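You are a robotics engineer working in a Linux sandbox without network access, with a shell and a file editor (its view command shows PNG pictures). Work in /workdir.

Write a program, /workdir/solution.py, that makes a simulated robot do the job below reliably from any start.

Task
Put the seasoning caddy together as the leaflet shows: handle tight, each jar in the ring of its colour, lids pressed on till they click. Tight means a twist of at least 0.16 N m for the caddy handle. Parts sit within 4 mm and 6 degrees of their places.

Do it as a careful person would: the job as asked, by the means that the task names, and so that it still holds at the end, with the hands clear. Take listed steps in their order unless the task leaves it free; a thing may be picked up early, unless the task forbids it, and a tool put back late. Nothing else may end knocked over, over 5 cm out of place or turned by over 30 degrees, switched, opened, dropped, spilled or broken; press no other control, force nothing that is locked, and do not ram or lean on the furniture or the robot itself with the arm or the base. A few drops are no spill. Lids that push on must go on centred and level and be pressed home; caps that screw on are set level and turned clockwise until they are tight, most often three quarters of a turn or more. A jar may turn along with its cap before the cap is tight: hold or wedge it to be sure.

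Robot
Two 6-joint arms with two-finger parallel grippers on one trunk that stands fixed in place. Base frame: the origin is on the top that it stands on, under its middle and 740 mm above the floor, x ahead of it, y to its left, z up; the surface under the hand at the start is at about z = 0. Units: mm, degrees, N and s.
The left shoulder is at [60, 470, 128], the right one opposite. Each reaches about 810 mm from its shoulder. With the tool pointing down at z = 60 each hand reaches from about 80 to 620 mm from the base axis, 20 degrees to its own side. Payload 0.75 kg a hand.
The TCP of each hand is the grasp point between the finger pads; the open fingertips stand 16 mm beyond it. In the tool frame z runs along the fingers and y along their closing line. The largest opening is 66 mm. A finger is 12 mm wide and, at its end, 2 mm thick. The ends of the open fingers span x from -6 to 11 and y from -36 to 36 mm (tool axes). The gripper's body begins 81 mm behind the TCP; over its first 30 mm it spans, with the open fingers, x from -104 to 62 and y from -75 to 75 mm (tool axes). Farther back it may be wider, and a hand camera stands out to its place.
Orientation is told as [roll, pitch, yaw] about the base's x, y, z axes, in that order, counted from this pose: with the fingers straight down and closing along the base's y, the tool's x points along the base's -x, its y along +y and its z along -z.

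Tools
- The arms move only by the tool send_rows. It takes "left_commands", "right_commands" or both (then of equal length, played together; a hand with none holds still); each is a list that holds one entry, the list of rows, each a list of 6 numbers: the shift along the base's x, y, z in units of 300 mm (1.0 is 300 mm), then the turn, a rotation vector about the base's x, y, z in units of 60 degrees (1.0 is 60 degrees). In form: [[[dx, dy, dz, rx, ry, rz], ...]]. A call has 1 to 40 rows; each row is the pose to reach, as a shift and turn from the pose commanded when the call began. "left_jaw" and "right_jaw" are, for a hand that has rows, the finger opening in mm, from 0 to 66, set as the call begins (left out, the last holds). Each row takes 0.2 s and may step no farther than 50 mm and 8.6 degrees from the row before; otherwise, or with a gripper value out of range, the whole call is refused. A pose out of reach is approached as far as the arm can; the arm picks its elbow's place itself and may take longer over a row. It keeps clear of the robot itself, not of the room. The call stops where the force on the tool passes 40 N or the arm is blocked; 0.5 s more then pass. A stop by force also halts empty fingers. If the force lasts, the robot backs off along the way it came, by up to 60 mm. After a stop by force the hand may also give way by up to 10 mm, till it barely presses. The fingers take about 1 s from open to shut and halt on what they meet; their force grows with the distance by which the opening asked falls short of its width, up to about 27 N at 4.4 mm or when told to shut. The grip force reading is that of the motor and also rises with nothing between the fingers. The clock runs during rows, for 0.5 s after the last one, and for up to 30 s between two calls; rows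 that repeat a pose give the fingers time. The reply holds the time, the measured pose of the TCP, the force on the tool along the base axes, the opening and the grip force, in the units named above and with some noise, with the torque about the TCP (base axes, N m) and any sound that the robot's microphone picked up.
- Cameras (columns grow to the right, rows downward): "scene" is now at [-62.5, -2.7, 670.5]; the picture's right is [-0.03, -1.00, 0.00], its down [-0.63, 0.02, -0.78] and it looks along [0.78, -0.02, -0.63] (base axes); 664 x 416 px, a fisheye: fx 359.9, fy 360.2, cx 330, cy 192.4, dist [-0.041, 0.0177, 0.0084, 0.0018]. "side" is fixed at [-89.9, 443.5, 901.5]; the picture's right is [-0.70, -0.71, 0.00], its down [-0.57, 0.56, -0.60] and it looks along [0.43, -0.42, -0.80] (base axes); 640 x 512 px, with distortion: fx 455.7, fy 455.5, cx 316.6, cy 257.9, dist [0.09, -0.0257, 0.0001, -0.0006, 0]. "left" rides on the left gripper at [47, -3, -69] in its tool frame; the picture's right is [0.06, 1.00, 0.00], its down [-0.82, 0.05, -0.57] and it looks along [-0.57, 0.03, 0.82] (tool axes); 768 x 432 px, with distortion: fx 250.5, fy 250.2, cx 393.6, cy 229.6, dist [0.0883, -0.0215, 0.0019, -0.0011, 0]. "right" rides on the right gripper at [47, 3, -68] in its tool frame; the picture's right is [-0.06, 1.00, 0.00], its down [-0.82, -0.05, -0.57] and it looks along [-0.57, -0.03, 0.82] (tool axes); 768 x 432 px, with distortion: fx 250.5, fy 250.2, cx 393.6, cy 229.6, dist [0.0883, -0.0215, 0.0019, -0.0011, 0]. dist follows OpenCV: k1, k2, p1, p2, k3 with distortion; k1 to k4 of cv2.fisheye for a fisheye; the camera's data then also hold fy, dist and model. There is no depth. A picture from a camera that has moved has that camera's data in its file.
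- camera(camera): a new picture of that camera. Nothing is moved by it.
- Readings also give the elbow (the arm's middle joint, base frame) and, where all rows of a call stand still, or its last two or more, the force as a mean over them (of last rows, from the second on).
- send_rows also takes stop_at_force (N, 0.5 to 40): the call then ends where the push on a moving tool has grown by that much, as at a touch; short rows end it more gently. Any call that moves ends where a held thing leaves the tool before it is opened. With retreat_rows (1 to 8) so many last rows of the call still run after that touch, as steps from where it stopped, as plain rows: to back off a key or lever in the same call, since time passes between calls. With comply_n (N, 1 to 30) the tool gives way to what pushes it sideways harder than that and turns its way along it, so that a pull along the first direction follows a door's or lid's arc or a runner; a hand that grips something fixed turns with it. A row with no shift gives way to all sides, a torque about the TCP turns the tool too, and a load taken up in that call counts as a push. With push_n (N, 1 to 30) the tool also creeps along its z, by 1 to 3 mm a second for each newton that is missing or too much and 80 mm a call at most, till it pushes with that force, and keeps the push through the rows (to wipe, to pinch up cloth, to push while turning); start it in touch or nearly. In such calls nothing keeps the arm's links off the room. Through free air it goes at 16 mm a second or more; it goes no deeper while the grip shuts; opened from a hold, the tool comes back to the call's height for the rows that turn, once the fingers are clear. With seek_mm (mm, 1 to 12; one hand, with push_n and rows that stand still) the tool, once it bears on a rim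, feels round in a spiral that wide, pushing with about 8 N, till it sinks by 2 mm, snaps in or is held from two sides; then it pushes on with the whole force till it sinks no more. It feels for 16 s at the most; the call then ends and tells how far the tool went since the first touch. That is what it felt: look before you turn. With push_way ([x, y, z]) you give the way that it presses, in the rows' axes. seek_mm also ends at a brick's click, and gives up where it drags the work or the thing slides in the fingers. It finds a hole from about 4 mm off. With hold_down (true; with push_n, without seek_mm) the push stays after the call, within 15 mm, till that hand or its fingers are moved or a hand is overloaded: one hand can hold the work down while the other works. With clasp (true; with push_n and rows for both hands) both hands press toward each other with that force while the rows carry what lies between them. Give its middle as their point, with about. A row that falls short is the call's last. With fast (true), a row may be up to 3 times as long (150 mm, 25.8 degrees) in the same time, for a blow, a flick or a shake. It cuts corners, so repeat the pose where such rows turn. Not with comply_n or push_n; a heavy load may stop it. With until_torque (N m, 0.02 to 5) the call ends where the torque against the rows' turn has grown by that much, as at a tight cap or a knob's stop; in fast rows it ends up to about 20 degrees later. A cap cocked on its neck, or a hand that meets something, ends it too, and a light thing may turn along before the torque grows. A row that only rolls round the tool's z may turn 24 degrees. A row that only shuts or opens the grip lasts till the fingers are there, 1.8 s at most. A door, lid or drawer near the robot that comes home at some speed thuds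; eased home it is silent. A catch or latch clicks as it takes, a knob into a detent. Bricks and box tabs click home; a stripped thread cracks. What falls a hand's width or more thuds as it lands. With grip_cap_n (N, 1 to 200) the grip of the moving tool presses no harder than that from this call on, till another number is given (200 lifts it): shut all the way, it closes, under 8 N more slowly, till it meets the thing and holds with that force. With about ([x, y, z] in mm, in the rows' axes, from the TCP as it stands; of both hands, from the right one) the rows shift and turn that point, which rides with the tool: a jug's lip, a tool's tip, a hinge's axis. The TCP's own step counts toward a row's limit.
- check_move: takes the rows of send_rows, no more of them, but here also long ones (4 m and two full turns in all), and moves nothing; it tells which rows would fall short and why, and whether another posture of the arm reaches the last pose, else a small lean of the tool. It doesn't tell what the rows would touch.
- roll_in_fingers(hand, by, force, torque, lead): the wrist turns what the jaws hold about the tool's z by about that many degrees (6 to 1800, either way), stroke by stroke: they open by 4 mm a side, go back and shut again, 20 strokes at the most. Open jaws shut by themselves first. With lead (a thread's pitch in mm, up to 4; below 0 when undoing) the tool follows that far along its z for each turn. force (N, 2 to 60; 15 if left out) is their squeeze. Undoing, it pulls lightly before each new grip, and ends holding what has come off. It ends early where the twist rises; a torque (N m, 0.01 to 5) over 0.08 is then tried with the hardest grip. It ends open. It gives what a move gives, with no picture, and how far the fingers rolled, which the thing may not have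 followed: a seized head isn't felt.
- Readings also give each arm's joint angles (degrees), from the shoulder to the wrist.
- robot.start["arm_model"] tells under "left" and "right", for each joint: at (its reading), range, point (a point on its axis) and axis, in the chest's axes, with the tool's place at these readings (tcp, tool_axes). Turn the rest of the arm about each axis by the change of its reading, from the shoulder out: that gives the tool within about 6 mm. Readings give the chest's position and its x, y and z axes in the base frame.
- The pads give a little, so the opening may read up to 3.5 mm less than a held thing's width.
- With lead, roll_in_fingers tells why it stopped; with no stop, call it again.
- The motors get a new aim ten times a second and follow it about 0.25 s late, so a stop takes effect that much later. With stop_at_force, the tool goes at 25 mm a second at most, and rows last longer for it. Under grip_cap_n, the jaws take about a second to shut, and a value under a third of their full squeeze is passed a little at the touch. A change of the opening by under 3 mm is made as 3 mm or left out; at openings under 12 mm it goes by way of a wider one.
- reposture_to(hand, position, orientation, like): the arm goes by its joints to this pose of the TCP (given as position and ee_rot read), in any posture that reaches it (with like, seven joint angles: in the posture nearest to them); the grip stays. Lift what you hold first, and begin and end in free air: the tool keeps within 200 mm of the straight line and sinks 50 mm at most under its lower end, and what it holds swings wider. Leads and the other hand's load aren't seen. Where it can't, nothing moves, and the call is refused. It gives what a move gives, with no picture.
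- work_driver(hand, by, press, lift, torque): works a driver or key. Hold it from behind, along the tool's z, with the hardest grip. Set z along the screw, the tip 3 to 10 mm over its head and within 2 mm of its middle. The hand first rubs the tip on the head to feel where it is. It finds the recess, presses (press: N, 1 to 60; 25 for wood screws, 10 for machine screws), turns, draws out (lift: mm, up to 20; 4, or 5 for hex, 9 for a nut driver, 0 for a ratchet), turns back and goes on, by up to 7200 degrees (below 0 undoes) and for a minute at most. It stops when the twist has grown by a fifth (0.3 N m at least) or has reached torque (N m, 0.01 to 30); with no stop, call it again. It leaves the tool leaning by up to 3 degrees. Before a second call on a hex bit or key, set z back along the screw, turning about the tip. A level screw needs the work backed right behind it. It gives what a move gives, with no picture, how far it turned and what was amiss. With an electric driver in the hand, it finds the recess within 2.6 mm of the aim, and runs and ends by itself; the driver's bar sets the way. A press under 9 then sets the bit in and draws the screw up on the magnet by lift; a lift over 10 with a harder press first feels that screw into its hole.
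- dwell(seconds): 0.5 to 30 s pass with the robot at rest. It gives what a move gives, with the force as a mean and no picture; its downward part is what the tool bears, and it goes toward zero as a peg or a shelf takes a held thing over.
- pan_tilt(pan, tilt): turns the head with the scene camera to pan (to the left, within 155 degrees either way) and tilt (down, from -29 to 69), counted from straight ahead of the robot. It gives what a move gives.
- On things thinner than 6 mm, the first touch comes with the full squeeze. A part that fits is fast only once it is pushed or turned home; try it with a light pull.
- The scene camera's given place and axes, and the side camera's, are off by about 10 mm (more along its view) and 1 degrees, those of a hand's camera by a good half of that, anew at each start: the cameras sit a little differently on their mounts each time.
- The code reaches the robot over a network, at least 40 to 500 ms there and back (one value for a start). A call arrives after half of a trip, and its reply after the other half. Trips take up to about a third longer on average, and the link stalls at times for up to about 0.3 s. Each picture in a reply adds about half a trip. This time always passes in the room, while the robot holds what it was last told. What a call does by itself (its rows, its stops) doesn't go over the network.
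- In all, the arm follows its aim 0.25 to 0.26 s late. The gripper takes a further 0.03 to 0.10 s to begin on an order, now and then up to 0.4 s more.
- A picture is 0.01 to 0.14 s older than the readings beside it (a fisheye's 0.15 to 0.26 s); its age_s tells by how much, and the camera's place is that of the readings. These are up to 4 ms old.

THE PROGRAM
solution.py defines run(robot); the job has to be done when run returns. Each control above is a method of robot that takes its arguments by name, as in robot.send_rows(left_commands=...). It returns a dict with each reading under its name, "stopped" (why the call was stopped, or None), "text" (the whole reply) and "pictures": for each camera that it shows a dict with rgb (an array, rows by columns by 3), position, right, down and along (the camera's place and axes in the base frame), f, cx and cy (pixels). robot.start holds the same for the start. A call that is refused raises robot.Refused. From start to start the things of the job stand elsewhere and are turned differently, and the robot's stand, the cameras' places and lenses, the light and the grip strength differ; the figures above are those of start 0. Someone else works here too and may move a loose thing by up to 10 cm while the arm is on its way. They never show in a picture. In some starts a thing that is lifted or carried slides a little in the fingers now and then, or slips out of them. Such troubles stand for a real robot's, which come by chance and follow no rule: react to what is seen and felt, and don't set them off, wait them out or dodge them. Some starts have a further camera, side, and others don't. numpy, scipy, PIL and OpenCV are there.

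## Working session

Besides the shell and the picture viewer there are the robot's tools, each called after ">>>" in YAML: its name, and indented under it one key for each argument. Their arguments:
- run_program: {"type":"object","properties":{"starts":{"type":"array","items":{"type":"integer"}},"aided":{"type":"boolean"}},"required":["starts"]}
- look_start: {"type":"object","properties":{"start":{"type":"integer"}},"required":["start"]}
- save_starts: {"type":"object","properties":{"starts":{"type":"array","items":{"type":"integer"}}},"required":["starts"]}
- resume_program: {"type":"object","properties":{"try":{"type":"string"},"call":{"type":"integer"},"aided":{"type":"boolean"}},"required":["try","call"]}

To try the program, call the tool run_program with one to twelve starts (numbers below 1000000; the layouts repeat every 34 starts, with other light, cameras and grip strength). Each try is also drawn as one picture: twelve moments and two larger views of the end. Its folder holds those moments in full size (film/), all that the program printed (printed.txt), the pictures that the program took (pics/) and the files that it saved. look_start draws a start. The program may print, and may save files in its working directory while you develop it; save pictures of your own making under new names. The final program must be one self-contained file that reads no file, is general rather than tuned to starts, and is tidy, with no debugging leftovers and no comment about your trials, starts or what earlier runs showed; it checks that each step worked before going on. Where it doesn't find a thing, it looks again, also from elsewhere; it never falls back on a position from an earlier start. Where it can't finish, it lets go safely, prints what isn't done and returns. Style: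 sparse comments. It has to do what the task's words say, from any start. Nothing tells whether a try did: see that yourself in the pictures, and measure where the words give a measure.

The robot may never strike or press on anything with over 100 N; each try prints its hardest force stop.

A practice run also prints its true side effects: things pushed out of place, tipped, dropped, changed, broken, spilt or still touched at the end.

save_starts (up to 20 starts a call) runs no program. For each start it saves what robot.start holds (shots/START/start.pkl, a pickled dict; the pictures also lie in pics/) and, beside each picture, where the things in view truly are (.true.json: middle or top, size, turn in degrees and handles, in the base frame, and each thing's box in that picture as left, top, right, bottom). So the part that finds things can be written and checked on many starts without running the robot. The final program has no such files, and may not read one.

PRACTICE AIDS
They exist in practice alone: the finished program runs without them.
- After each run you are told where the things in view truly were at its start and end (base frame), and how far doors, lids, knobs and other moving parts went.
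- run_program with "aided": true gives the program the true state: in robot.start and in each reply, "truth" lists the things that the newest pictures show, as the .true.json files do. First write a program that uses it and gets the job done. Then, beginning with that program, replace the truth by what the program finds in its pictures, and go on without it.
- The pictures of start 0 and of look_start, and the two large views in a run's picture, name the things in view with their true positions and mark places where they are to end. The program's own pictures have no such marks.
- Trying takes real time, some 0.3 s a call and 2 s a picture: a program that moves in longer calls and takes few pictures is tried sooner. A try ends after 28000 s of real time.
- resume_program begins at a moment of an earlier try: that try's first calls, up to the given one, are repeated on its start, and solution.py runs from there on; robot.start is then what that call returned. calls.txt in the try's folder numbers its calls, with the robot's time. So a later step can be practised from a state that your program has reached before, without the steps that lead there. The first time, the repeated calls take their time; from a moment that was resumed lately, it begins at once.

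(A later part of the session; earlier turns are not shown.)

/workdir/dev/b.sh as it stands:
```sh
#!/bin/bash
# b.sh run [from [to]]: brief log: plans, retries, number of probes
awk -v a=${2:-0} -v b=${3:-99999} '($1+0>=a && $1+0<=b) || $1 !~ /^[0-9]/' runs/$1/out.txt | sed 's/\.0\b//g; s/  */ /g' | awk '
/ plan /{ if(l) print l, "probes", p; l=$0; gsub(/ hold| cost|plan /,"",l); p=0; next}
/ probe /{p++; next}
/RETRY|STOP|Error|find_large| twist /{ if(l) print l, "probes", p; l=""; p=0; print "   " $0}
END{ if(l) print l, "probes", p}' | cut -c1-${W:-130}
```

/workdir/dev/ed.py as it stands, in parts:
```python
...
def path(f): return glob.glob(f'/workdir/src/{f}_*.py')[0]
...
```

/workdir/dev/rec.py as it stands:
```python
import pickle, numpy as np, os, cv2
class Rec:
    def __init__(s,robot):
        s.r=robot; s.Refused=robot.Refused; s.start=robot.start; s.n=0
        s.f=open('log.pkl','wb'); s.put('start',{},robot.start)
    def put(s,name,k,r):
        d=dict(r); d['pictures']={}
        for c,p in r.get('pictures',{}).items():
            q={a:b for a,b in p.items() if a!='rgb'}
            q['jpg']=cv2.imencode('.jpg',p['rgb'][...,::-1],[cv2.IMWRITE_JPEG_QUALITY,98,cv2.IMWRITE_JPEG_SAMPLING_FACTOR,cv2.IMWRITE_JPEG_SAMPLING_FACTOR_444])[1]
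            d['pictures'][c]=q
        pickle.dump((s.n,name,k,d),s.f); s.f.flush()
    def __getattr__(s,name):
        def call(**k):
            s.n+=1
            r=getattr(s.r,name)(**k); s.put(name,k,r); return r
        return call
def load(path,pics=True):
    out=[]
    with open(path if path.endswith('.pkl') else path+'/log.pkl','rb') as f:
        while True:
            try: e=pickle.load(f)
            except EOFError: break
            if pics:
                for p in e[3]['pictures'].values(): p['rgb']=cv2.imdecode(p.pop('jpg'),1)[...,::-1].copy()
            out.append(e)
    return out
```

>>> run_program:
  starts: [240,241,243,245,246,247,249,250,252,256,258,261]
  aided: true

```text
start 240: the program ran to its end; ended at 1139 s after 677 calls; force stops 0; side effects: none; picture: runs/045_start240/film.png
truly, at the start (base frame, mm): caddy base middle [259.0, -134.0, 31.0], turned -92.0 degrees; brass spacer middle [229.0, 233.0, 23.0], turned 41.0 degrees; brass spacer middle [161.0, 20.0, 13.0], turned 18.0 degrees; brass spacer middle [212.0, -22.0, 8.0], turned -1.0 degrees; brass spacer middle [159.0, 315.0, 13.0], turned -58.0 degrees; jar holder plate middle [325.0, 110.0, 23.0], turned -90.0 degrees; chilli flake jar middle [500.0, -430.0, 33.0], turned 58.0 degrees; seasoning spoon middle [420.0, -310.0, 65.0], turned -90.0 degrees; sugar jar middle [358.0, -368.0, 43.0], turned 30.0 degrees; seasoning spoon middle [420.0, -380.0, 65.0], turned -90.0 degrees; peanut jar middle [340.0, -456.0, 43.0], turned -90.0 degrees; seasoning spoon middle [420.0, -450.0, 65.0], turned -90.0 degrees; green chilli jar middle [264.0, -633.0, 33.0], turned 106.0 degrees; seasoning spoon middle [420.0, -520.0, 65.0], turned -90.0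 degrees; caddy handle middle [511.0, 241.0, 12.0], turned 45.0 degrees; jar lid middle [177.0, -285.0, 15.0], turned -121.0 degrees
truly, at the end (base frame, mm): caddy base middle [259.0, -133.0, 31.0], turned -92.0 degrees; brass spacer middle [342.0, -56.0, 31.0], turned 38.0 degrees; brass spacer middle [337.0, -216.0, 31.0], turned -16.0 degrees; brass spacer middle [182.0, -51.0, 31.0], turned 48.0 degrees; brass spacer middle [177.0, -211.0, 31.0], turned -165.0 degrees; jar holder plate middle [259.0, -132.0, 37.0], turned -92.0 degrees; chilli flake jar middle [218.0, -89.0, 51.0], turned 86.0 degrees; seasoning spoon middle [261.0, -266.0, 19.0], turned -24.0 degrees; sugar jar middle [217.0, -173.0, 51.0], turned -16.0 degrees; seasoning spoon middle [412.0, -370.0, 93.0], turned -87.0 degrees; peanut jar middle [303.0, -92.0, 51.0], turned -91.0 degrees; seasoning spoon middle [339.0, -244.0, 12.0], turned 122.0 degrees; green chilli jar middle [300.0, -176.0, 51.0], turned -166.0 degrees; seasoning spoon middle [375.0, -449.0, 65.0], turned -90.0 degrees; caddy handle middle [259.0, -133.0, 97.0], turned 14.0 degrees; jar lid middle [303.0, -92.0, 91.0], turned -123.0 degrees
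Can't go on: dropped all

start 241: the program ran to its end; ended at 1013 s after 620 calls; force stops 0; side effects: none; picture: runs/045_start241/film.png
truly, at the start (base frame, mm): caddy base middle [299.0, 25.0, 31.0], turned -85.0 degrees; brass spacer middle [230.0, 410.0, 23.0], turned 90.0 degrees; brass spacer middle [495.0, 301.0, 13.0], turned -51.0 degrees; brass spacer middle [371.0, 456.0, 13.0], turned 1.0 degrees; brass spacer middle [508.0, 380.0, 13.0], turned 49.0 degrees; jar holder plate middle [279.0, 268.0, 23.0], turned 110.0 degrees; chilli flake jar middle [297.0, -131.0, 43.0], turned 12.0 degrees; seasoning spoon middle [420.0, -160.0, 65.0], turned -90.0 degrees; sugar jar middle [320.0, -215.0, 43.0], turned 115.0 degrees; seasoning spoon middle [420.0, -230.0, 65.0], turned -90.0 degrees; peanut jar middle [283.0, -313.0, 43.0], turned 175.0 degrees; seasoning spoon middle [420.0, -300.0, 65.0], turned -90.0 degrees; green chilli jar middle [373.0, -324.0, 43.0], turned -84.0 degrees; seasoning spoon middle [420.0, -370.0, 65.0], turned -90.0 degrees; caddy handle middle [459.0, 322.0, 19.0], turned -6.0 degrees; jar lid middle [192.0, -136.0, 21.0], turned -60.0 degrees
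truly, at the end (base frame, mm): caddy base middle [300.0, 24.0, 31.0], turned -85.0 degrees; brass spacer middle [386.0, -48.0, 31.0], turned 22.0 degrees; brass spacer middle [214.0, 98.0, 31.0], turned -94.0 degrees; brass spacer middle [227.0, -62.0, 31.0], turned -73.0 degrees; brass spacer middle [373.0, 111.0, 31.0], turned 10.0 degrees; jar holder plate middle [301.0, 24.0, 37.0], turned -85.0 degrees; chilli flake jar middle [254.0, 63.0, 51.0], turned -14.0 degrees; seasoning spoon middle [420.0, -160.0, 65.0], turned -90.0 degrees; sugar jar middle [263.0, -20.0, 51.0], turned 48.0 degrees; seasoning spoon middle [301.0, -115.0, 15.0], turned 141.0 degrees; peanut jar middle [338.0, 69.0, 51.0], turned 72.0 degrees; seasoning spoon middle [420.0, -300.0, 65.0], turned -87.0 degrees; green chilli jar middle [346.0, -15.0, 51.0], turned -86.0 degrees; seasoning spoon middle [338.0, -154.0, 65.0], turned -92.0 degrees; caddy handle middle [300.0, 24.0, 97.0], turned -15.0 degrees; jar lid middle [338.0, 69.0, 91.0], turned -158.0 degrees
Can't go on: dropped all

start 243: the program ran to its end; ended at 998 s after 644 calls; force stops 0; side effects: none; picture: runs/045_start243/film.png
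truly, at the start (base frame, mm): caddy base middle [300.0, -130.0, 31.0], turned -90.0 degrees; brass spacer middle [167.0, 232.0, 13.0], turned -54.0 degrees; brass spacer middle [440.0, 229.0, 23.0], turned -114.0 degrees; brass spacer middle [515.0, 274.0, 13.0], turned -156.0 degrees; brass spacer middle [331.0, 305.0, 13.0], turned 80.0 degrees; jar holder plate middle [325.0, 110.0, 23.0], turned -90.0 degrees; chilli flake jar middle [446.0, -231.0, 38.0], turned -152.0 degrees; seasoning spoon middle [420.0, -310.0, 65.0], turned -90.0 degrees; sugar jar middle [288.0, -382.0, 43.0], turned 77.0 degrees; seasoning spoon middle [420.0, -380.0, 65.0], turned -90.0 degrees; peanut jar middle [340.0, -456.0, 43.0], turned -90.0 degrees; seasoning spoon middle [420.0, -450.0, 65.0], turned -90.0 degrees; green chilli jar middle [268.0, -603.0, 33.0], turned 141.0 degrees; seasoning spoon middle [420.0, -520.0, 65.0], turned -90.0 degrees; caddy handle middle [492.0, 149.0, 12.0], turned 141.0 degrees; jar lid middle [251.0, -463.0, 23.0], turned 5.0 degrees
truly, at the end (base frame, mm): caddy base middle [299.0, -130.0, 31.0], turned -91.0 degrees; brass spacer middle [378.0, -211.0, 31.0], turned -145.0 degrees; brass spacer middle [221.0, -49.0, 31.0], turned -160.0 degrees; brass spacer middle [380.0, -51.0, 31.0], turned 172.0 degrees; brass spacer middle [217.0, -208.0, 31.0], turned -73.0 degrees; jar holder plate middle [298.0, -129.0, 37.0], turned -91.0 degrees; chilli flake jar middle [255.0, -87.0, 51.0], turned -151.0 degrees; seasoning spoon middle [327.0, -240.0, 5.0], turned -88.0 degrees; sugar jar middle [256.0, -170.0, 51.0], turned 76.0 degrees; seasoning spoon middle [337.0, -344.0, 15.0], turned -64.0 degrees; peanut jar middle [340.0,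 -87.0, 51.0], turned 90.0 degrees; seasoning spoon middle [366.0, -492.0, 15.0], turned -36.0 degrees; green chilli jar middle [338.0, -172.0, 51.0], turned -130.0 degrees; seasoning spoon middle [331.0, -467.0, 15.0], turned -77.0 degrees; caddy handle middle [299.0, -130.0, 97.0], turned 112.0 degrees; jar lid middle [340.0, -87.0, 91.0], turned 31.0 degrees
Can't go on: dropped all

start 245: the program ran to its end; ended at 997 s after 625 calls; force stops 0; side effects: none; picture: runs/045_start245/film.png
truly, at the start (base frame, mm): caddy base middle [301.0, 22.0, 31.0], turned -89.0 degrees; brass spacer middle [153.0, 376.0, 13.0], turned 31.0 degrees; brass spacer middle [462.0, 205.0, 13.0], turned 59.0 degrees; brass spacer middle [372.0, 463.0, 13.0], turned -33.0 degrees; brass spacer middle [175.0, 231.0, 8.0], turned -88.0 degrees; jar holder plate middle [325.0, 250.0, 23.0], turned -90.0 degrees; chilli flake jar middle [241.0, -249.0, 43.0], turned 60.0 degrees; seasoning spoon middle [433.0, -170.0, 65.0], turned -90.0 degrees; sugar jar middle [353.0, -234.0, 43.0], turned -90.0 degrees; seasoning spoon middle [433.0, -240.0, 65.0], turned -90.0 degrees; peanut jar middle [368.0, -314.0, 43.0], turned 79.0 degrees; seasoning spoon middle [433.0, -310.0, 65.0], turned -90.0 degrees; green chilli jar middle [518.0, -295.0, 33.0], turned -151.0 degrees; seasoning spoon middle [433.0, -380.0, 65.0], turned -90.0 degrees; caddy handle middle [475.0, 119.0, 12.0], turned 134.0 degrees; jar lid middle [270.0, -138.0, 23.0], turned 60.0 degrees
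truly, at the end (base frame, mm): caddy base middle [302.0, 22.0, 31.0], turned -89.0 degrees; brass spacer middle [383.0, -58.0, 31.0], turned 19.0 degrees; brass spacer middle [223.0, -60.0, 31.0], turned -99.0 degrees; brass spacer middle [220.0, 101.0, 31.0], turned 5.0 degrees; jar holder plate middle [301.0, 22.0, 37.0], turned -89.0 degrees; chilli flake jar middle [259.0, 63.0, 51.0], turned 45.0 degrees; seasoning spoon middle [350.0, -91.0, 5.0], turned -99.0 degrees; sugar jar middle [259.0, -19.0, 51.0], turned -42.0 degrees; seasoning spoon middle [497.0, -271.0, 5.0], turned 158.0 degrees; peanut jar middle [344.0, 64.0, 51.0], turned -58.0 degrees; seasoning spoon middle [432.0, -310.0, 65.0], turned -91.0 degrees; green chilli jar middle [343.0, -19.0, 51.0], turned -135.0 degrees; seasoning spoon middle [313.0, -125.0, 15.0], turned -150.0 degrees; caddy handle middle [302.0, 22.0, 97.0], turned 43.0 degrees; jar lid middle [259.0, -19.0, 91.0], turned 76.0 degrees; jar lid middle [343.0, -19.0, 91.0], turned 115.0 degrees
Can't go on: dropped all

start 246: the program ran to its end; ended at 1084 s after 673 calls; force stops 0; side effects: none; picture: runs/045_start246/film.png
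truly, at the start (base frame, mm): caddy base middle [287.0, 76.0, 31.0], turned -94.0 degrees; brass spacer middle [189.0, 428.0, 23.0], turned 170.0 degrees; brass spacer middle [493.0, 376.0, 13.0], turned 133.0 degrees; brass spacer middle [463.0, 260.0, 13.0], turned 10.0 degrees; brass spacer middle [200.0, 529.0, 8.0], turned 176.0 degrees; jar holder plate middle [301.0, 320.0, 23.0], turned -94.0 degrees; chilli flake jar middle [477.0, -233.0, 33.0], turned -94.0 degrees; seasoning spoon middle [420.0, -110.0, 65.0], turned -90.0 degrees; sugar jar middle [340.0, -174.0, 43.0], turned -90.0 degrees; seasoning spoon middle [420.0, -180.0, 65.0], turned -90.0 degrees; peanut jar middle [340.0, -256.0, 43.0], turned -90.0 degrees; seasoning spoon middle [420.0, -250.0, 65.0], turned -90.0 degrees; green chilli jar middle [296.0, -419.0, 33.0], turned -41.0 degrees; seasoning spoon middle [420.0, -320.0, 65.0], turned -90.0 degrees; caddy handle middle [378.0, 501.0, 19.0], turned 156.0 degrees; jar lid middle [451.0, 14.0, 13.0], turned -160.0 degrees
truly, at the end (base frame, mm): caddy base middle [286.0, 76.0, 31.0], turned -94.0 degrees; brass spacer middle [212.0, 162.0, 31.0], turned 122.0 degrees; brass spacer middle [361.0, -9.0, 31.0], turned 113.0 degrees; brass spacer middle [372.0, 150.0, 31.0], turned -9.0 degrees; brass spacer middle [202.0, 2.0, 31.0], turned 129.0 degrees; jar holder plate middle [286.0, 75.0, 37.0], turned -94.0 degrees; chilli flake jar middle [247.0, 120.0, 51.0], turned 132.0 degrees; seasoning spoon middle [420.0, -110.0, 65.0], turned -90.0 degrees; sugar jar middle [240.0, 37.0, 51.0], turned 10.0 degrees; seasoning spoon middle [421.0, -180.0, 65.0], turned -91.0 degrees; peanut jar middle [332.0, 114.0, 51.0], turned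 -20.0 degrees; seasoning spoon middle [327.0, -93.0, 15.0], turned 102.0 degrees; green chilli jar middle [325.0, 30.0, 51.0], turned 116.0 degrees; seasoning spoon middle [313.0, -232.0, 15.0], turned 104.0 degrees; caddy handle middle [286.0, 76.0, 97.0], turned 79.0 degrees; jar lid middle [332.0, 114.0, 91.0], turned -164.0 degrees
Can't go on: dropped all

start 247: the program ran to its end; ended at 1154 s after 665 calls; force stops 0; side effects: none; picture: runs/045_start247/film.png
truly, at the start (base frame, mm): caddy base middle [319.0, -35.0, 31.0], turned -90.0 degrees; brass spacer middle [181.0, 339.0, 13.0], turned 167.0 degrees; brass spacer middle [505.0, 310.0, 13.0], turned 162.0 degrees; brass spacer middle [456.0, 416.0, 13.0], turned -131.0 degrees; brass spacer middle [235.0, 409.0, 13.0], turned -91.0 degrees; jar holder plate middle [325.0, 210.0, 23.0], turned -90.0 degrees; chilli flake jar middle [351.0, -187.0, 43.0], turned -168.0 degrees; seasoning spoon middle [437.0, -214.0, 65.0], turned -87.0 degrees; sugar jar middle [360.0, -282.0, 43.0], turned -87.0 degrees; seasoning spoon middle [440.0, -283.0, 65.0], turned -87.0 degrees; peanut jar middle [365.0, -364.0, 43.0], turned -87.0 degrees; seasoning spoon middle [444.0, -353.0, 65.0], turned -87.0 degrees; green chilli jar middle [491.0, -498.0, 38.0], turned 93.0 degrees; seasoning spoon middle [448.0, -423.0, 65.0], turned -87.0 degrees; caddy handle middle [118.0, 188.0, 12.0], turned 3.0 degrees; jar lid middle [136.0, -169.0, 13.0], turned -126.0 degrees
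truly, at the end (base frame, mm): caddy base middle [319.0, -36.0, 31.0], turned -91.0 degrees; brass spacer middle [238.0, -113.0, 31.0], turned 119.0 degrees; brass spacer middle [398.0, -117.0, 31.0], turned 147.0 degrees; brass spacer middle [242.0, 46.0, 31.0], turned -139.0 degrees; jar holder plate middle [319.0, -36.0, 37.0], turned -91.0 degrees; chilli flake jar middle [278.0, 6.0, 51.0], turned -4.0 degrees; seasoning spoon middle [332.0, -108.0, 105.0], turned -84.0 degrees; sugar jar middle [276.0, -77.0, 51.0], turned -59.0 degrees; seasoning spoon middle [439.0, -283.0, 65.0], turned -85.0 degrees; peanut jar middle [363.0, 4.0, 51.0], turned -44.0 degrees; seasoning spoon middle [352.0, -143.0, 5.0], turned 91.0 degrees; green chilli jar middle [362.0, -80.0, 51.0], turned 170.0 degrees; seasoning spoon middle [334.0, -181.0, 65.0], turned -84.0 degrees; caddy handle middle [319.0, -36.0, 97.0], turned 158.0 degrees; jar lid middle [278.0, 6.0, 91.0], turned -172.0 degrees; jar lid middle [362.0, -80.0, 91.0], turned 41.0 degrees
Can't go on: dropped all

start 249: the program ran to its end; ended at 1013 s after 669 calls; force stops 0; side effects: none; picture: runs/045_start249/film.png
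truly, at the start (base frame, mm): caddy base middle [270.0, -37.0, 31.0], turned -89.0 degrees; brass spacer middle [138.0, 354.0, 13.0], turned 1.0 degrees; brass spacer middle [233.0, 254.0, 23.0], turned 166.0 degrees; brass spacer middle [213.0, 198.0, 23.0], turned 63.0 degrees; brass spacer middle [496.0, 375.0, 13.0], turned 45.0 degrees; jar holder plate middle [368.0, 226.0, 23.0], turned 172.0 degrees; chilli flake jar middle [457.0, -101.0, 33.0], turned 57.0 degrees; seasoning spoon middle [420.0, -210.0, 65.0], turned -90.0 degrees; sugar jar middle [340.0, -274.0, 43.0], turned -90.0 degrees; seasoning spoon middle [420.0, -280.0, 65.0], turned -90.0 degrees; peanut jar middle [340.0, -356.0, 43.0], turned -90.0 degrees; seasoning spoon middle [420.0, -350.0, 65.0], turned -90.0 degrees; green chilli jar middle [503.0, -406.0, 33.0], turned 138.0 degrees; seasoning spoon middle [420.0, -420.0, 65.0], turned -90.0 degrees; caddy handle middle [517.0, 216.0, 12.0], turned -30.0 degrees; jar lid middle [499.0, -325.0, 13.0], turned 82.0 degrees
truly, at the end (base frame, mm): caddy base middle [271.0, -38.0, 31.0], turned -90.0 degrees; brass spacer middle [191.0, 42.0, 31.0], turned 2.0 degrees; brass spacer middle [192.0, -118.0, 31.0], turned 138.0 degrees; brass spacer middle [351.0, 41.0, 31.0], turned 63.0 degrees; brass spacer middle [351.0, -117.0, 31.0], turned -28.0 degrees; jar holder plate middle [270.0, -39.0, 37.0], turned -90.0 degrees; chilli flake jar middle [228.0, 2.0, 51.0], turned 57.0 degrees; seasoning spoon middle [194.0, 20.0, 55.0], turned -10.0 degrees; sugar jar middle [230.0, -81.0, 51.0], turned -119.0 degrees; seasoning spoon middle [358.0, -316.0, 15.0], turned -10.0 degrees; peanut jar middle [313.0, 3.0, 51.0], turned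 -45.0 degrees; seasoning spoon middle [325.0, -178.0, 15.0], turned -47.0 degrees; green chilli jar middle [314.0, -82.0, 51.0], turned -179.0 degrees; seasoning spoon middle [369.0, -423.0, 15.0], turned -145.0 degrees; caddy handle middle [271.0, -38.0, 97.0], turned 105.0 degrees; jar lid middle [230.0, -81.0, 91.0], turned 128.0 degrees
Can't go on: dropped all

start 250: the program ran to its end; ended at 578 s after 276 calls; force stops 0; side effects: none; picture: runs/045_start250/film.png
truly, at the start (base frame, mm): caddy base middle [298.0, -43.0, 31.0], turned -89.0 degrees; brass spacer middle [183.0, 380.0, 13.0], turned -114.0 degrees; brass spacer middle [151.0, 189.0, 13.0], turned -55.0 degrees; brass spacer middle [499.0, 281.0, 13.0], turned 17.0 degrees; brass spacer middle [201.0, 186.0, 13.0], turned 144.0 degrees; jar holder plate middle [337.0, 202.0, 23.0], turned -89.0 degrees; chilli flake jar middle [518.0, -318.0, 33.0], turned 146.0 degrees; seasoning spoon middle [420.0, -210.0, 65.0], turned -90.0 degrees; sugar jar middle [340.0, -274.0, 43.0], turned -90.0 degrees; seasoning spoon middle [420.0, -280.0, 65.0], turned -90.0 degrees; peanut jar middle [367.0, -354.0, 43.0], turned 114.0 degrees; seasoning spoon middle [420.0, -350.0, 65.0], turned -90.0 degrees; green chilli jar middle [329.0, -527.0, 33.0], turned -128.0 degrees; seasoning spoon middle [420.0, -420.0, 65.0], turned -90.0 degrees; caddy handle middle [499.0, 390.0, 12.0], turned -12.0 degrees; jar lid middle [241.0, -378.0, 23.0], turned 13.0 degrees
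truly, at the end (base frame, mm): caddy base middle [298.0, -43.0, 31.0], turned -90.0 degrees; brass spacer middle [204.0, 392.0, 8.0], turned -68.0 degrees; brass spacer middle [379.0, -122.0, 31.0], turned -128.0 degrees; brass spacer middle [218.0, -124.0, 31.0], turned 2.0 degrees; brass spacer middle [378.0, 38.0, 31.0], turned 157.0 degrees; jar holder plate middle [339.0, 198.0, 23.0], turned -88.0 degrees; chilli flake jar middle [518.0, -318.0, 33.0], turned 146.0 degrees; seasoning spoon middle [420.0, -210.0, 65.0], turned -90.0 degrees; sugar jar middle [340.0, -274.0, 43.0], turned -90.0 degrees; seasoning spoon middle [420.0, -280.0, 65.0], turned -90.0 degrees; peanut jar middle [367.0, -354.0, 43.0], turned 114.0 degrees; seasoning spoon middle [420.0, -350.0, 65.0], turned -90.0 degrees; green chilli jar middle [329.0, -527.0, 33.0], turned -128.0 degrees; seasoning spoon middle [420.0, -420.0, 65.0], turned -90.0 degrees; caddy handle middle [499.0, 390.0, 12.0], turned -12.0 degrees; jar lid middle [241.0, -378.0, 23.0], turned 13.0 degrees
Can't go on: the fingers don't get around the spacer

start 252: the program ran to its end; ended at 1103 s after 742 calls; force stops 0; side effects: none; picture: runs/045_start252/film.png
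truly, at the start (base frame, mm): caddy base middle [300.0, -30.0, 31.0], turned -90.0 degrees; brass spacer middle [136.0, 339.0, 13.0], turned 171.0 degrees; brass spacer middle [478.0, 318.0, 13.0], turned -171.0 degrees; brass spacer middle [174.0, 440.0, 13.0], turned 58.0 degrees; brass spacer middle [462.0, 118.0, 13.0], turned 88.0 degrees; jar holder plate middle [308.0, 205.0, 23.0], turned -95.0 degrees; chilli flake jar middle [361.0, -197.0, 43.0], turned -72.0 degrees; seasoning spoon middle [420.0, -210.0, 65.0], turned -90.0 degrees; sugar jar middle [340.0, -274.0, 43.0], turned -90.0 degrees; seasoning spoon middle [420.0, -280.0, 65.0], turned -90.0 degrees; peanut jar middle [292.0, -358.0, 43.0], turned 105.0 degrees; seasoning spoon middle [420.0, -350.0, 65.0], turned -90.0 degrees; green chilli jar middle [517.0, -344.0, 33.0], turned -140.0 degrees; seasoning spoon middle [420.0, -420.0, 65.0], turned -90.0 degrees; caddy handle middle [332.0, 435.0, 12.0], turned -87.0 degrees; jar lid middle [246.0, -170.0, 23.0], turned 180.0 degrees
truly, at the end (base frame, mm): caddy base middle [298.0, -31.0, 31.0], turned -91.0 degrees; brass spacer middle [379.0, 47.0, 31.0], turned -177.0 degrees; brass spacer middle [377.0, -112.0, 31.0], turned 134.0 degrees; brass spacer middle [217.0, -111.0, 31.0], turned 131.0 degrees; jar holder plate middle [297.0, -32.0, 37.0], turned -91.0 degrees; chilli flake jar middle [255.0, 12.0, 51.0], turned -72.0 degrees; seasoning spoon middle [124.0, -63.0, 5.0], turned 68.0 degrees; sugar jar middle [254.0, -74.0, 51.0], turned -62.0 degrees; seasoning spoon middle [342.0, -153.0, 38.0], turned 5.0 degrees; peanut jar middle [339.0, 9.0, 51.0], turned -180.0 degrees; seasoning spoon middle [476.0, -301.0,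 5.0], turned -168.0 degrees; green chilli jar middle [337.0, -76.0, 51.0], turned -96.0 degrees; seasoning spoon middle [366.0, -297.0, 65.0], turned -89.0 degrees; caddy handle middle [298.0, -31.0, 97.0], turned -74.0 degrees; jar lid middle [255.0, 12.0, 91.0], turned 165.0 degrees; jar lid middle [339.0, 9.0, 91.0], turned 69.0 degrees
Can't go on: dropped all

start 256: the program ran to its end; ended at 935 s after 625 calls; force stops 0; side effects: none; picture: runs/045_start256/film.png
truly, at the start (base frame, mm): caddy base middle [300.0, -30.0, 31.0], turned -90.0 degrees; brass spacer middle [176.0, 328.0, 8.0], turned -82.0 degrees; brass spacer middle [477.0, 362.0, 13.0], turned -134.0 degrees; brass spacer middle [513.0, 288.0, 13.0], turned 121.0 degrees; brass spacer middle [296.0, 408.0, 13.0], turned 167.0 degrees; jar holder plate middle [325.0, 210.0, 23.0], turned -90.0 degrees; chilli flake jar middle [363.0, -173.0, 43.0], turned -21.0 degrees; seasoning spoon middle [420.0, -210.0, 65.0], turned -90.0 degrees; sugar jar middle [331.0, -269.0, 43.0], turned 13.0 degrees; seasoning spoon middle [420.0, -280.0, 65.0], turned -90.0 degrees; peanut jar middle [326.0, -365.0, 43.0], turned -47.0 degrees; seasoning spoon middle [420.0, -350.0, 65.0], turned -90.0 degrees; green chilli jar middle [207.0, -511.0, 33.0], turned -22.0 degrees; seasoning spoon middle [420.0, -420.0, 65.0], turned -90.0 degrees; caddy handle middle [219.0, 418.0, 18.0], turned 50.0 degrees; jar lid middle [447.0, -118.0, 13.0], turned 55.0 degrees
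truly, at the end (base frame, mm): caddy base middle [300.0, -30.0, 31.0], turned -91.0 degrees; brass spacer middle [221.0, 51.0, 31.0], turned 118.0 degrees; brass spacer middle [379.0, -110.0, 31.0], turned 150.0 degrees; brass spacer middle [382.0, 49.0, 31.0], turned 89.0 degrees; brass spacer middle [219.0, -109.0, 31.0], turned 93.0 degrees; jar holder plate middle [300.0, -30.0, 37.0], turned -91.0 degrees; chilli flake jar middle [260.0, 14.0, 51.0], turned -53.0 degrees; seasoning spoon middle [488.0, -254.0, 5.0], turned -169.0 degrees; sugar jar middle [257.0, -71.0, 51.0], turned -77.0 degrees; seasoning spoon middle [420.0, -280.0, 65.0], turned -90.0 degrees; peanut jar middle [342.0, 12.0, 51.0], turned 12.0 degrees; seasoning spoon middle [342.0, -212.0, 15.0], turned -87.0 degrees; green chilli jar middle [341.0, -71.0, 51.0], turned 112.0 degrees; seasoning spoon middle [335.0, -369.0, 15.0], turned -75.0 degrees; caddy handle middle [300.0, -30.0, 97.0], turned 83.0 degrees; jar lid middle [342.0, 12.0, 91.0], turned 40.0 degrees
Can't go on: dropped all

start 258: the program ran to its end; ended at 1369 s after 672 calls; force stops 0; side effects: none; picture: runs/045_start258/film.png
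truly, at the start (base frame, mm): caddy base middle [287.0, -27.0, 31.0], turned -85.0 degrees; brass spacer middle [180.0, 311.0, 8.0], turned -90.0 degrees; brass spacer middle [478.0, 226.0, 13.0], turned 24.0 degrees; brass spacer middle [185.0, 119.0, 8.0], turned -75.0 degrees; brass spacer middle [498.0, 343.0, 13.0], turned 55.0 degrees; jar holder plate middle [325.0, 210.0, 23.0], turned -90.0 degrees; chilli flake jar middle [459.0, -215.0, 38.0], turned -180.0 degrees; seasoning spoon middle [408.0, -216.0, 65.0], turned -90.0 degrees; sugar jar middle [296.0, -278.0, 43.0], turned 110.0 degrees; seasoning spoon middle [408.0, -286.0, 65.0], turned -90.0 degrees; peanut jar middle [329.0, -363.0, 43.0], turned -90.0 degrees; seasoning spoon middle [409.0, -356.0, 65.0], turned -90.0 degrees; green chilli jar middle [516.0, -442.0, 33.0], turned 144.0 degrees; seasoning spoon middle [409.0, -426.0, 65.0], turned -90.0 degrees; caddy handle middle [95.0, 211.0, 12.0], turned -179.0 degrees; jar lid middle [211.0, -234.0, 23.0], turned 33.0 degrees
truly, at the end (base frame, mm): caddy base middle [288.0, -27.0, 31.0], turned -86.0 degrees; brass spacer middle [202.0, 46.0, 31.0], turned -142.0 degrees; brass spacer middle [374.0, -101.0, 31.0], turned -31.0 degrees; brass spacer middle [362.0, 58.0, 31.0], turned -94.0 degrees; brass spacer middle [215.0, -112.0, 31.0], turned 0.0 degrees; jar holder plate middle [289.0, -27.0, 37.0], turned -86.0 degrees; chilli flake jar middle [245.0, 13.0, 51.0], turned -133.0 degrees; seasoning spoon middle [407.0, -217.0, 65.0], turned -90.0 degrees; sugar jar middle [250.0, -72.0, 51.0], turned 129.0 degrees; seasoning spoon middle [288.0, -132.0, 55.0], turned -90.0 degrees; peanut jar middle [328.0, 19.0, 51.0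], turned -56.0 degrees; seasoning spoon middle [314.0, -101.0, 55.0], turned -87.0 degrees; green chilli jar middle [333.0, -66.0, 51.0], turned 179.0 degrees; seasoning spoon middle [404.0, -418.0, 93.0], turned -91.0 degrees; caddy handle middle [288.0, -27.0, 97.0], turned 10.0 degrees; jar lid middle [250.0, -72.0, 91.0], turned 6.0 degrees
Can't go on: dropped all

start 261: the program ran to its end; ended at 1031 s after 637 calls; force stops 0; side effects: none; picture: runs/045_start261/film.png
truly, at the start (base frame, mm): caddy base middle [263.0, -3.0, 31.0], turned -87.0 degrees; brass spacer middle [225.0, 352.0, 23.0], turned -138.0 degrees; brass spacer middle [442.0, 136.0, 23.0], turned 121.0 degrees; brass spacer middle [518.0, 269.0, 13.0], turned -115.0 degrees; brass spacer middle [135.0, 354.0, 13.0], turned -170.0 degrees; jar holder plate middle [322.0, 231.0, 23.0], turned -89.0 degrees; chilli flake jar middle [327.0, -528.0, 33.0], turned 87.0 degrees; seasoning spoon middle [415.0, -209.0, 65.0], turned -92.0 degrees; sugar jar middle [321.0, -267.0, 43.0], turned -55.0 degrees; seasoning spoon middle [412.0, -279.0, 65.0], turned -92.0 degrees; peanut jar middle [329.0, -352.0, 43.0], turned -92.0 degrees; seasoning spoon middle [410.0, -349.0, 65.0], turned -92.0 degrees; green chilli jar middle [503.0, -418.0, 33.0], turned -18.0 degrees; seasoning spoon middle [407.0, -419.0, 65.0], turned -92.0 degrees; caddy handle middle [494.0, 379.0, 12.0], turned 11.0 degrees; jar lid middle [466.0, 41.0, 13.0], turned -170.0 degrees
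truly, at the end (base frame, mm): caddy base middle [263.0, -1.0, 31.0], turned -87.0 degrees; brass spacer middle [348.0, -77.0, 31.0], turned 120.0 degrees; brass spacer middle [338.0, 83.0, 31.0], turned 110.0 degrees; brass spacer middle [189.0, -87.0, 31.0], turned -96.0 degrees; brass spacer middle [178.0, 74.0, 31.0], turned 179.0 degrees; jar holder plate middle [262.0, -3.0, 37.0], turned -87.0 degrees; chilli flake jar middle [218.0, 38.0, 51.0], turned 127.0 degrees; seasoning spoon middle [58.0, 33.0, 5.0], turned -163.0 degrees; sugar jar middle [223.0, -48.0, 51.0], turned -68.0 degrees; seasoning spoon middle [392.0, -153.0, 15.0], turned -6.0 degrees; peanut jar middle [301.0, 41.0, 51.0], turned -28.0 degrees; seasoning spoon middle [355.0, -86.0, 105.0], turned -92.0 degrees; green chilli jar middle [305.0, -42.0, 51.0], turned 31.0 degrees; seasoning spoon middle [304.0, -122.0, 5.0], turned -109.0 degrees; caddy handle middle [263.0, -1.0, 97.0], turned 158.0 degrees; jar lid middle [218.0, 38.0, 91.0], turned 164.0 degrees
Can't go on: dropped all
```

```bash
cd /workdir; bash dev/b.sh 045_start250; for s in 240 241 243 245 246 247 249 252 256 258 261; do echo == $s; bash dev/b.sh 045_start$s | grep -v "probes [01]$" | grep -v "twist\|^[0-9]* spoon" | cut -c1-110; done
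```

```text
100 spacer [155 188 13.4] 0.01 right 8 4.56 0.00 0.00 to [379 -125 18.2] 0.00 True probes 1
125 spacer [504 277 12.9] 0.01 left 6 1.13 0.00 0.00 to [219 -125 18.7] 0.00 True probes 1
150 spacer [206 185 13.1] 0.01 left 4 0.00 0.00 0.00 to [379 35.1 18.7] 0.00 True probes 1
176 spacer [189 379 13.6] 0.01 left 3 0.28 0.14 0.00 to [220 35 18.6] 0.00 True probes 0
   183 RETRY the hand was stopped: stopped in row 5 (left hand): the held thing left the tool; the commanded pose is now the measu
   185 RETRY the spacer has slipped out of the fingers
194 spacer [210 390 8.4] 90.40 left 20 85.65 75.76 0.00 to [220 35 18.6] 0.00 True probes 0
   200 RETRY the fingers don't get around the spacer
209 spacer [210 390 7.9] 90.27 left 19 90.10 77.10 0.00 to [220 35 18.6] 0.00 True probes 0
   215 RETRY the fingers don't get around the spacer
224 spacer [210 390 7.8] 90.67 left 20 96.39 77.53 0.00 to [220 35 18.6] 0.00 True probes 0
   230 RETRY the fingers don't get around the spacer
239 spacer [210 390 8.2] 89.98 left 19 94.02 78.21 0.00 to [220 35 18.6] 0.00 True probes 0
   246 RETRY the fingers don't get around the spacer
255 spacer [210 390 7.8] 90.26 left 20 101.45 80.47 0.00 to [220 35 18.6] 0.00 True probes 0
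   261 RETRY the fingers don't get around the spacer
270 spacer [210 390 8.4] 89.51 left 19 97.83 79.33 0.00 to [220 35 18.6] 0.00 True probes 0
   276 RETRY the fingers don't get around the spacer
== 240
142 spacer [231 230 23.3] 0.00 left 6 1.12 0.00 0.00 to [342 -59 18.4] 0.00 True probes 2
227 handle [513 237 12.1] 85.74 left 9 11.78 0.03 5.06 to [259 -136 53.7] 0.00 True probes 9
== 241
88 spacer [235 408 23] 0.01 left 6 1.13 0.00 0.00 to [387 -51.9 18.2] 0.00 True probes 2
   602 RETRY a pose is out of reach
   611 RETRY the fingers missed the spoon
== 243
== 245
== 246
401 jar [477 -233 33.1] 0.02 right 0 6.39 0.00 0.00 to [250 122 18] 0.00 True probes 2
475 jar [340 -174 43.1] 0.02 right 4 0.00 0.00 0.00 to [243 37.2 18.4] 0.00 True probes 2
   638 RETRY a pose is out of reach
   649 RETRY the fingers missed the spoon
== 247
215 handle [308 164 22.3] 85.38 left 7 9.14 0.02 5.06 to [312 -35.7 54.6] 0.00 True probes 2
543 lid [499 -293 14.8] 5.92 right 2 0.91 0.35 0.00 to [354 -80.8 80.9] 0.00 True probes 3
== 249
   150 RETRY the spacer is not where it was thought to be
   192 RETRY the hand was stopped: stopped in row 5 (left hand): the held thing left the tool; the commanded p
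   194 RETRY the plate has slipped out of the fingers
   203 find_large plate 0.81 [-1.9 -13.6 0 0 0 0.5]
   213 RETRY the hand was stopped: stopped in row 5 (left hand): the held thing left the tool; the commanded p
   215 RETRY the plate has slipped out of the fingers
   224 find_large plate 0.82 [-2.6 3.2 0 0 0 -0.2]
== 252
   90 RETRY the spacer is not where it was thought to be
99 spacer [485 245 13.2] 0.00 left 1 5.86 1.00 0.00 to [375 -111 18.2] 0.00 True probes 2
   187 RETRY the fingers don't get around the spacer
   204 RETRY the fingers don't get around the spacer
   221 RETRY the fingers don't get around the spacer
   238 RETRY the fingers don't get around the spacer
   467 RETRY the hand was stopped: stopped in row 2 (right hand): the held thing left the tool; the commanded 
495 jar [356 -198 42.8] 0.05 right 4 0.00 0.00 0.00 to [252 10.9 17.8] 0.01 True probes 2
== 256
== 258
   212 RETRY the fingers don't get around the plate
   221 find_large plate 0.76 [-32 88.1 0 0 0 0.6]
   642 RETRY a pose is out of reach
   647 RETRY the spoon is not where it was thought to be
== 261
   455 RETRY the jar is not where it was thought to be
```

```bash
cd /workdir && sed -n '/^194 /,/^209 /p' runs/045_start250/out.txt | cut -c1-200; awk '$1>=195 && $1<=203' runs/045_start250/arm.txt | cut -c1-230; python3 - <<'E'
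import sys; sys.path.insert(0,'dev')
from rec import load
for m,name,k,r in load('runs/045_start250',False):
    if 196<=m<=200 and name=='send_rows': print(m,r['text'][:420].replace('\n',' | '))
E
echo; bash dev/b.sh 045_start252 170 260; sed -n '/^181 /,/^204 /p' runs/045_start252/out.txt | cut -c1-200|head -30;  sed -n '/^227 /,/plan jar/p' runs/045_start240/out.txt | grep "probe\|load\|caddy" | cut -c1-200
```

```text
194 found spacer None 0.58 [210 390 8.4] 90.40
194 plan spacer [210 390 8.4] 90.40 left hold 20 cost 85.65 75.76 0.00 to [220 35.0 18.6] 0.00 True
196   spot spacer 0.59 [-0.5 0.3 -0.2 -0.5 1.4 -0.5] T[5.9 -1.8 -0.1] tilt 92/90
199     arrive [0.5 0.2 1.5] 0.50
200 RETRY the fingers don't get around the spacer
209 found spacer None 0.61 [210 390 7.9] 90.27
195 left 19 learn 1.00 miss [-2.9 -1.0 1.4 0.4 -0.1 -0.5] dq [-7.2 -7.7 2.9 3.1 2.2 -5.9] q [0.8 -9.5 141 -22.7 77.1 -4.4] F [0.8 -1.0 3.3] w 36.00 
197 left 1 learn 0.00 miss [-0.5 0.3 -1.2 -0.1 0.3 -0.3] dq [0.4 4.3 0.1 0.6 0 4.3] q [0.8 -9.1 141 -22.7 77.1 -4.0] F [-0.5 -1.2 2.4] w 24.00 
198 left 3 learn 1.00 miss [0.1 -0.6 -2.6 0.1 0 0.1] dq [-1.6 4.6 1.6 -1.8 -6.7 1.1] q [1.5 -0.5 143 -24.4 69.0 0.7] F [1.0 0 2.4] w 24.00 
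199 left 5 learn 0.90 miss [0.5 0.2 1.5 0 0.3 0.1] dq [0.4 -0.7 -2.9 1.4 5.4 -3.3] q [1.7 1.1 143 -24.6 67.8 1.4] F [1.8 0.2 4.5] w 24.00 
200 left 2 learn 0.00 miss [0.4 0.2 4.5 -0.8 0 -0.2] dq [5.2 -5.6 -3.0 -1.7 12.8 6.7] q [2.3 1.3 143 -25.0 67.8 2.8] F [0 5.6 23.7] w 23.90 
201 left 1 learn 0.00 miss [0 0 0.1 -0.1 0 0] dq [0.4 0 -0.1 -0.3 0.4 1.2] q [2.3 1.3 143 -25.1 67.8 3.0] F [1.8 1.2 1.5] w 24.00 
202 left 1 learn 0.00 miss [0.5 0.3 -0.2 0.1 -0.2 0] dq [0.1 -0.6 0 0.5 -1.6 -0.5] q [2.3 1.2 143 -25.0 67.7 2.9] F [2.2 -0.6 -0.6] w 34.00 
203 left 4 learn 1.00 miss [1.2 1.3 0.8 -0.3 -0.3 -0.1] dq [4.7 -0.3 -1.9 0.3 2.0 5.7] q [2.8 -6.2 140 -23.5 76.9 -0.9] F [-0.2 -0.7 -3.9] w 34.00 
197 clock: 399.1 | left_position: [209.4, 397.0, 69.8] | left_ee_rot: [-17.1, 31.0, 10.9] | left_contact_force: [-0.5, -1.2, 2.4] | left_mean force: [0.3, -0.88, 2.34] | left_wrist_torque: [0.08, 0.06, 0.0] | left_width: 24.0 | left_finger_force: 0.1 | left_joint angles: [-0.8, -9.1, 0.0, 141.0, 22.7, 77.0, 4.0] | left_elbow: [71.0, 470.1, 433.9] | right_position: [288.2, -404.1, 249.9] | right_ee_rot: [1.6, -0.2, -40.8] | right_contact_force: 
198 clock: 400.4 | left_position: [212.7, 396.9, 30.8] | left_ee_rot: [-17.9, 32.3, 10.9] | left_contact_force: [1.0, 0.0, 2.4] | left_wrist_torque: [0.07, 0.09, -0.01] | left_width: 24.0 | left_finger_force: 0.2 | left_joint angles: [-1.6, -0.5, 0.0, 142.7, 24.4, 69.0, -0.7] | left_elbow: [116.9, 472.0, 429.0] | right_position: [288.2, -404.1, 249.9] | right_ee_rot: [1.6, -0.2, -40.8] | right_contact_force: [0.2, 0.2, 0.3] | right_wrist_torque
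199 clock: 402.1 | left_position: [213.1, 397.6, 24.5] | left_ee_rot: [-17.9, 32.6, 10.9] | left_contact_force: [1.8, 0.2, 4.5] | left_wrist_torque: [0.03, 0.05, 0.0] | left_width: 24.0 | left_finger_force: 0.1 | left_joint angles: [-1.7, 1.0, 0.0, 142.8, 24.6, 67.8, -1.5] | left_elbow: [125.2, 472.1, 427.2] | right_position: [288.2, -404.1, 249.9] | right_ee_rot: [1.6, -0.2, -40.8] | right_contact_force: [0.2, 0.9, 0.6] | right_wrist_torque: [
200 clock: 403.2 | left_position: [213.1, 397.6, 24.0] | left_ee_rot: [-19.0, 32.5, 10.1] | left_contact_force: [0.0, 5.6, 23.7] | left_wrist_torque: [-0.3, 0.17, -0.05] | left_width: 23.9 | left_finger_force: 0.0 | left_joint angles: [-2.2, 1.3, 0.0, 142.9, 25.0, 67.8, -2.8] | left_elbow: [126.0, 473.0, 427.0] | right_position: [288.2, -404.1, 249.9] | right_ee_rot: [1.6, -0.2, -40.8] | right_contact_force: [0.2, 0.3, 0.1] | right_wrist_torque

179 spacer [171 440 13.2] 0.01 left 1 31.09 29.37 0.00 to [216 49.7 16.7] 0.00 True probes 0
   187 RETRY the fingers don't get around the spacer
196 spacer [171 440 14.6] 0.00 left 0 35.09 32.16 0.00 to [216 49.7 16.7] 0.00 True probes 0
   204 RETRY the fingers don't get around the spacer
213 spacer [171 440 14.2] 0.00 left 1 36.91 35.19 0.00 to [216 49.7 16.7] 0.00 True probes 0
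   221 RETRY the fingers don't get around the spacer
230 spacer [171 440 14.5] 0.00 left 0 42.18 37.87 0.00 to [216 49.7 16.7] 0.00 True probes 0
   238 RETRY the fingers don't get around the spacer
247 spacer [171 440 14.3] 0.00 left 1 42.43 38.03 0.00 to [216 49.7 16.7] 0.00 True probes 0
181   spot spacer 0.89 [-0.2 0.1 0.1 0 0 0] T[-3.3 0.3 0.3] tilt 0/0
184     arrive [-0.6 -1.4 28.2] 1.51
185     arrive [-0.8 -1.3 28.1] 1.52
186     arrive [-0.9 -1.3 28.1] 1.57
187 RETRY the fingers don't get around the spacer
196 found spacer None 0.92 [171 440 14.6] 0.00
196 plan spacer [171 440 14.6] 0.00 left hold 0 cost 35.09 32.16 0.00 to [216 49.7 16.7] 0.00 True
198   spot spacer 0.79 [0 0.3 0.1 0 0 0] T[-2.9 0.4 1.7] tilt 0/0
201     arrive [-0.7 -0.6 31.8] 0.94
202     arrive [-0.8 -0.6 31.7] 1.02
203     arrive [-0.9 -0.5 31.6] 1.04
204 RETRY the fingers don't get around the spacer
238   load 10.80 0.64 52 [0.8 0.2 -1.7 0 1.4 -0.1] 0.63 54 [0.9 0.2 -2.2 0.2 1.7 -0.1]  T[-0.8 -4.2 0.4] tilt 1/3
238   caddy 0.88 277 [0.2 0 0.1 0.1 0 0] 0.88 277 [0.2 0 0.1 0.1 0 0] T[-0.2 -2.7 0.1] tilt 0/0 yaw -0.2
242    probe [0 0] [0.6 -1.0 0.9]
248    probe [-0.5 0.5] [0 0.9 -0.8]
251   load 10.80 0.39 53 [-0.7 -0.4 0 0 1.2 -0.4] 0.63 54 [-1.1 -0.6 -1.1 -0.1 3.8 -0.4] alt T[-0.3 -3.2 0.6] tilt 4/1
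251   caddy 0.82 309 [-0.2 0.1 0.2 0.1 0 0.1] 0.82 309 [-0.2 0.1 0.2 0.1 0 0.1] T[-0.4 -2.6 0.3] tilt 0/0 yaw -0.2
256    probe [0 0] [0 0.8 1.7]
262    probe [0 -1.0] [0.1 -1.1 2.2]
267    probe [-1.5 0] [-0.4 0.4 0.8]
273    probe [2.0 0] [1.5 -1.0 1.9]
276   load 10.80 0.38 58 [0.4 -0.1 -1.2 0 0.4 0.4] 0.75 56 [1.6 0 0.5 0 2.6 0.3] alt T[-0.6 -3.1 0.5] tilt 3/0
276   caddy 0.81 318 [-0.1 -0.1 -0.3 0 0 0] 0.81 318 [-0.1 -0.1 -0.3 0 0 0] T[-0.5 -2.7 0] tilt 0/0 yaw -0.2
282    probe [0 0] [-0.3 -1.0 1.1]
289    probe [0 0.5] [1.2 0.2 -0.2]
296    probe [-0.5 1.0] [-0.4 0.7 -7.3]
336   caddy 0.90 295 [0.1 -0.2 -0.4 0.1 0 0.1] 0.90 295 [0.1 -0.2 -0.4 0.1 0 0.1] T[0.6 -2.9 -0.5] tilt 0/0 yaw -0.1
360   caddy 0.90 297 [0 0.1 0.3 0.1 0 0] 0.90 297 [0 0.1 0.3 0.1 0 0] T[-0.4 -2.8 -0.2] tilt 0/0 yaw -0.2
384   caddy 0.90 296 [0.2 0.1 -0.1 0.1 0 0] 0.90 296 [0.2 0.1 -0.1 0.1 0 0] T[-0.2 -2.8 -0.2] tilt 0/0 yaw -0.2
408   caddy 0.90 293 [-0.1 0.3 0.1 0.1 0 0] 0.90 293 [-0.1 0.3 0.1 0.1 0 0] T[-0.4 -2.5 -0.2] tilt 0/0 yaw -0.2
432   caddy 0.90 292 [0.2 0.1 -0.2 0.1 0 0] 0.90 292 [0.2 0.1 -0.2 0.1 0 0] T[-0.2 -2.4 -0.4] tilt 0/0 yaw -0.2
445   caddy 0.93 271 [-0.3 0.1 0 0 -0.1 0] 0.93 271 [-0.3 0.1 0 0 -0.1 0] T[-0.5 -3.3 -0.3] tilt 0/0 yaw -0.2
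```

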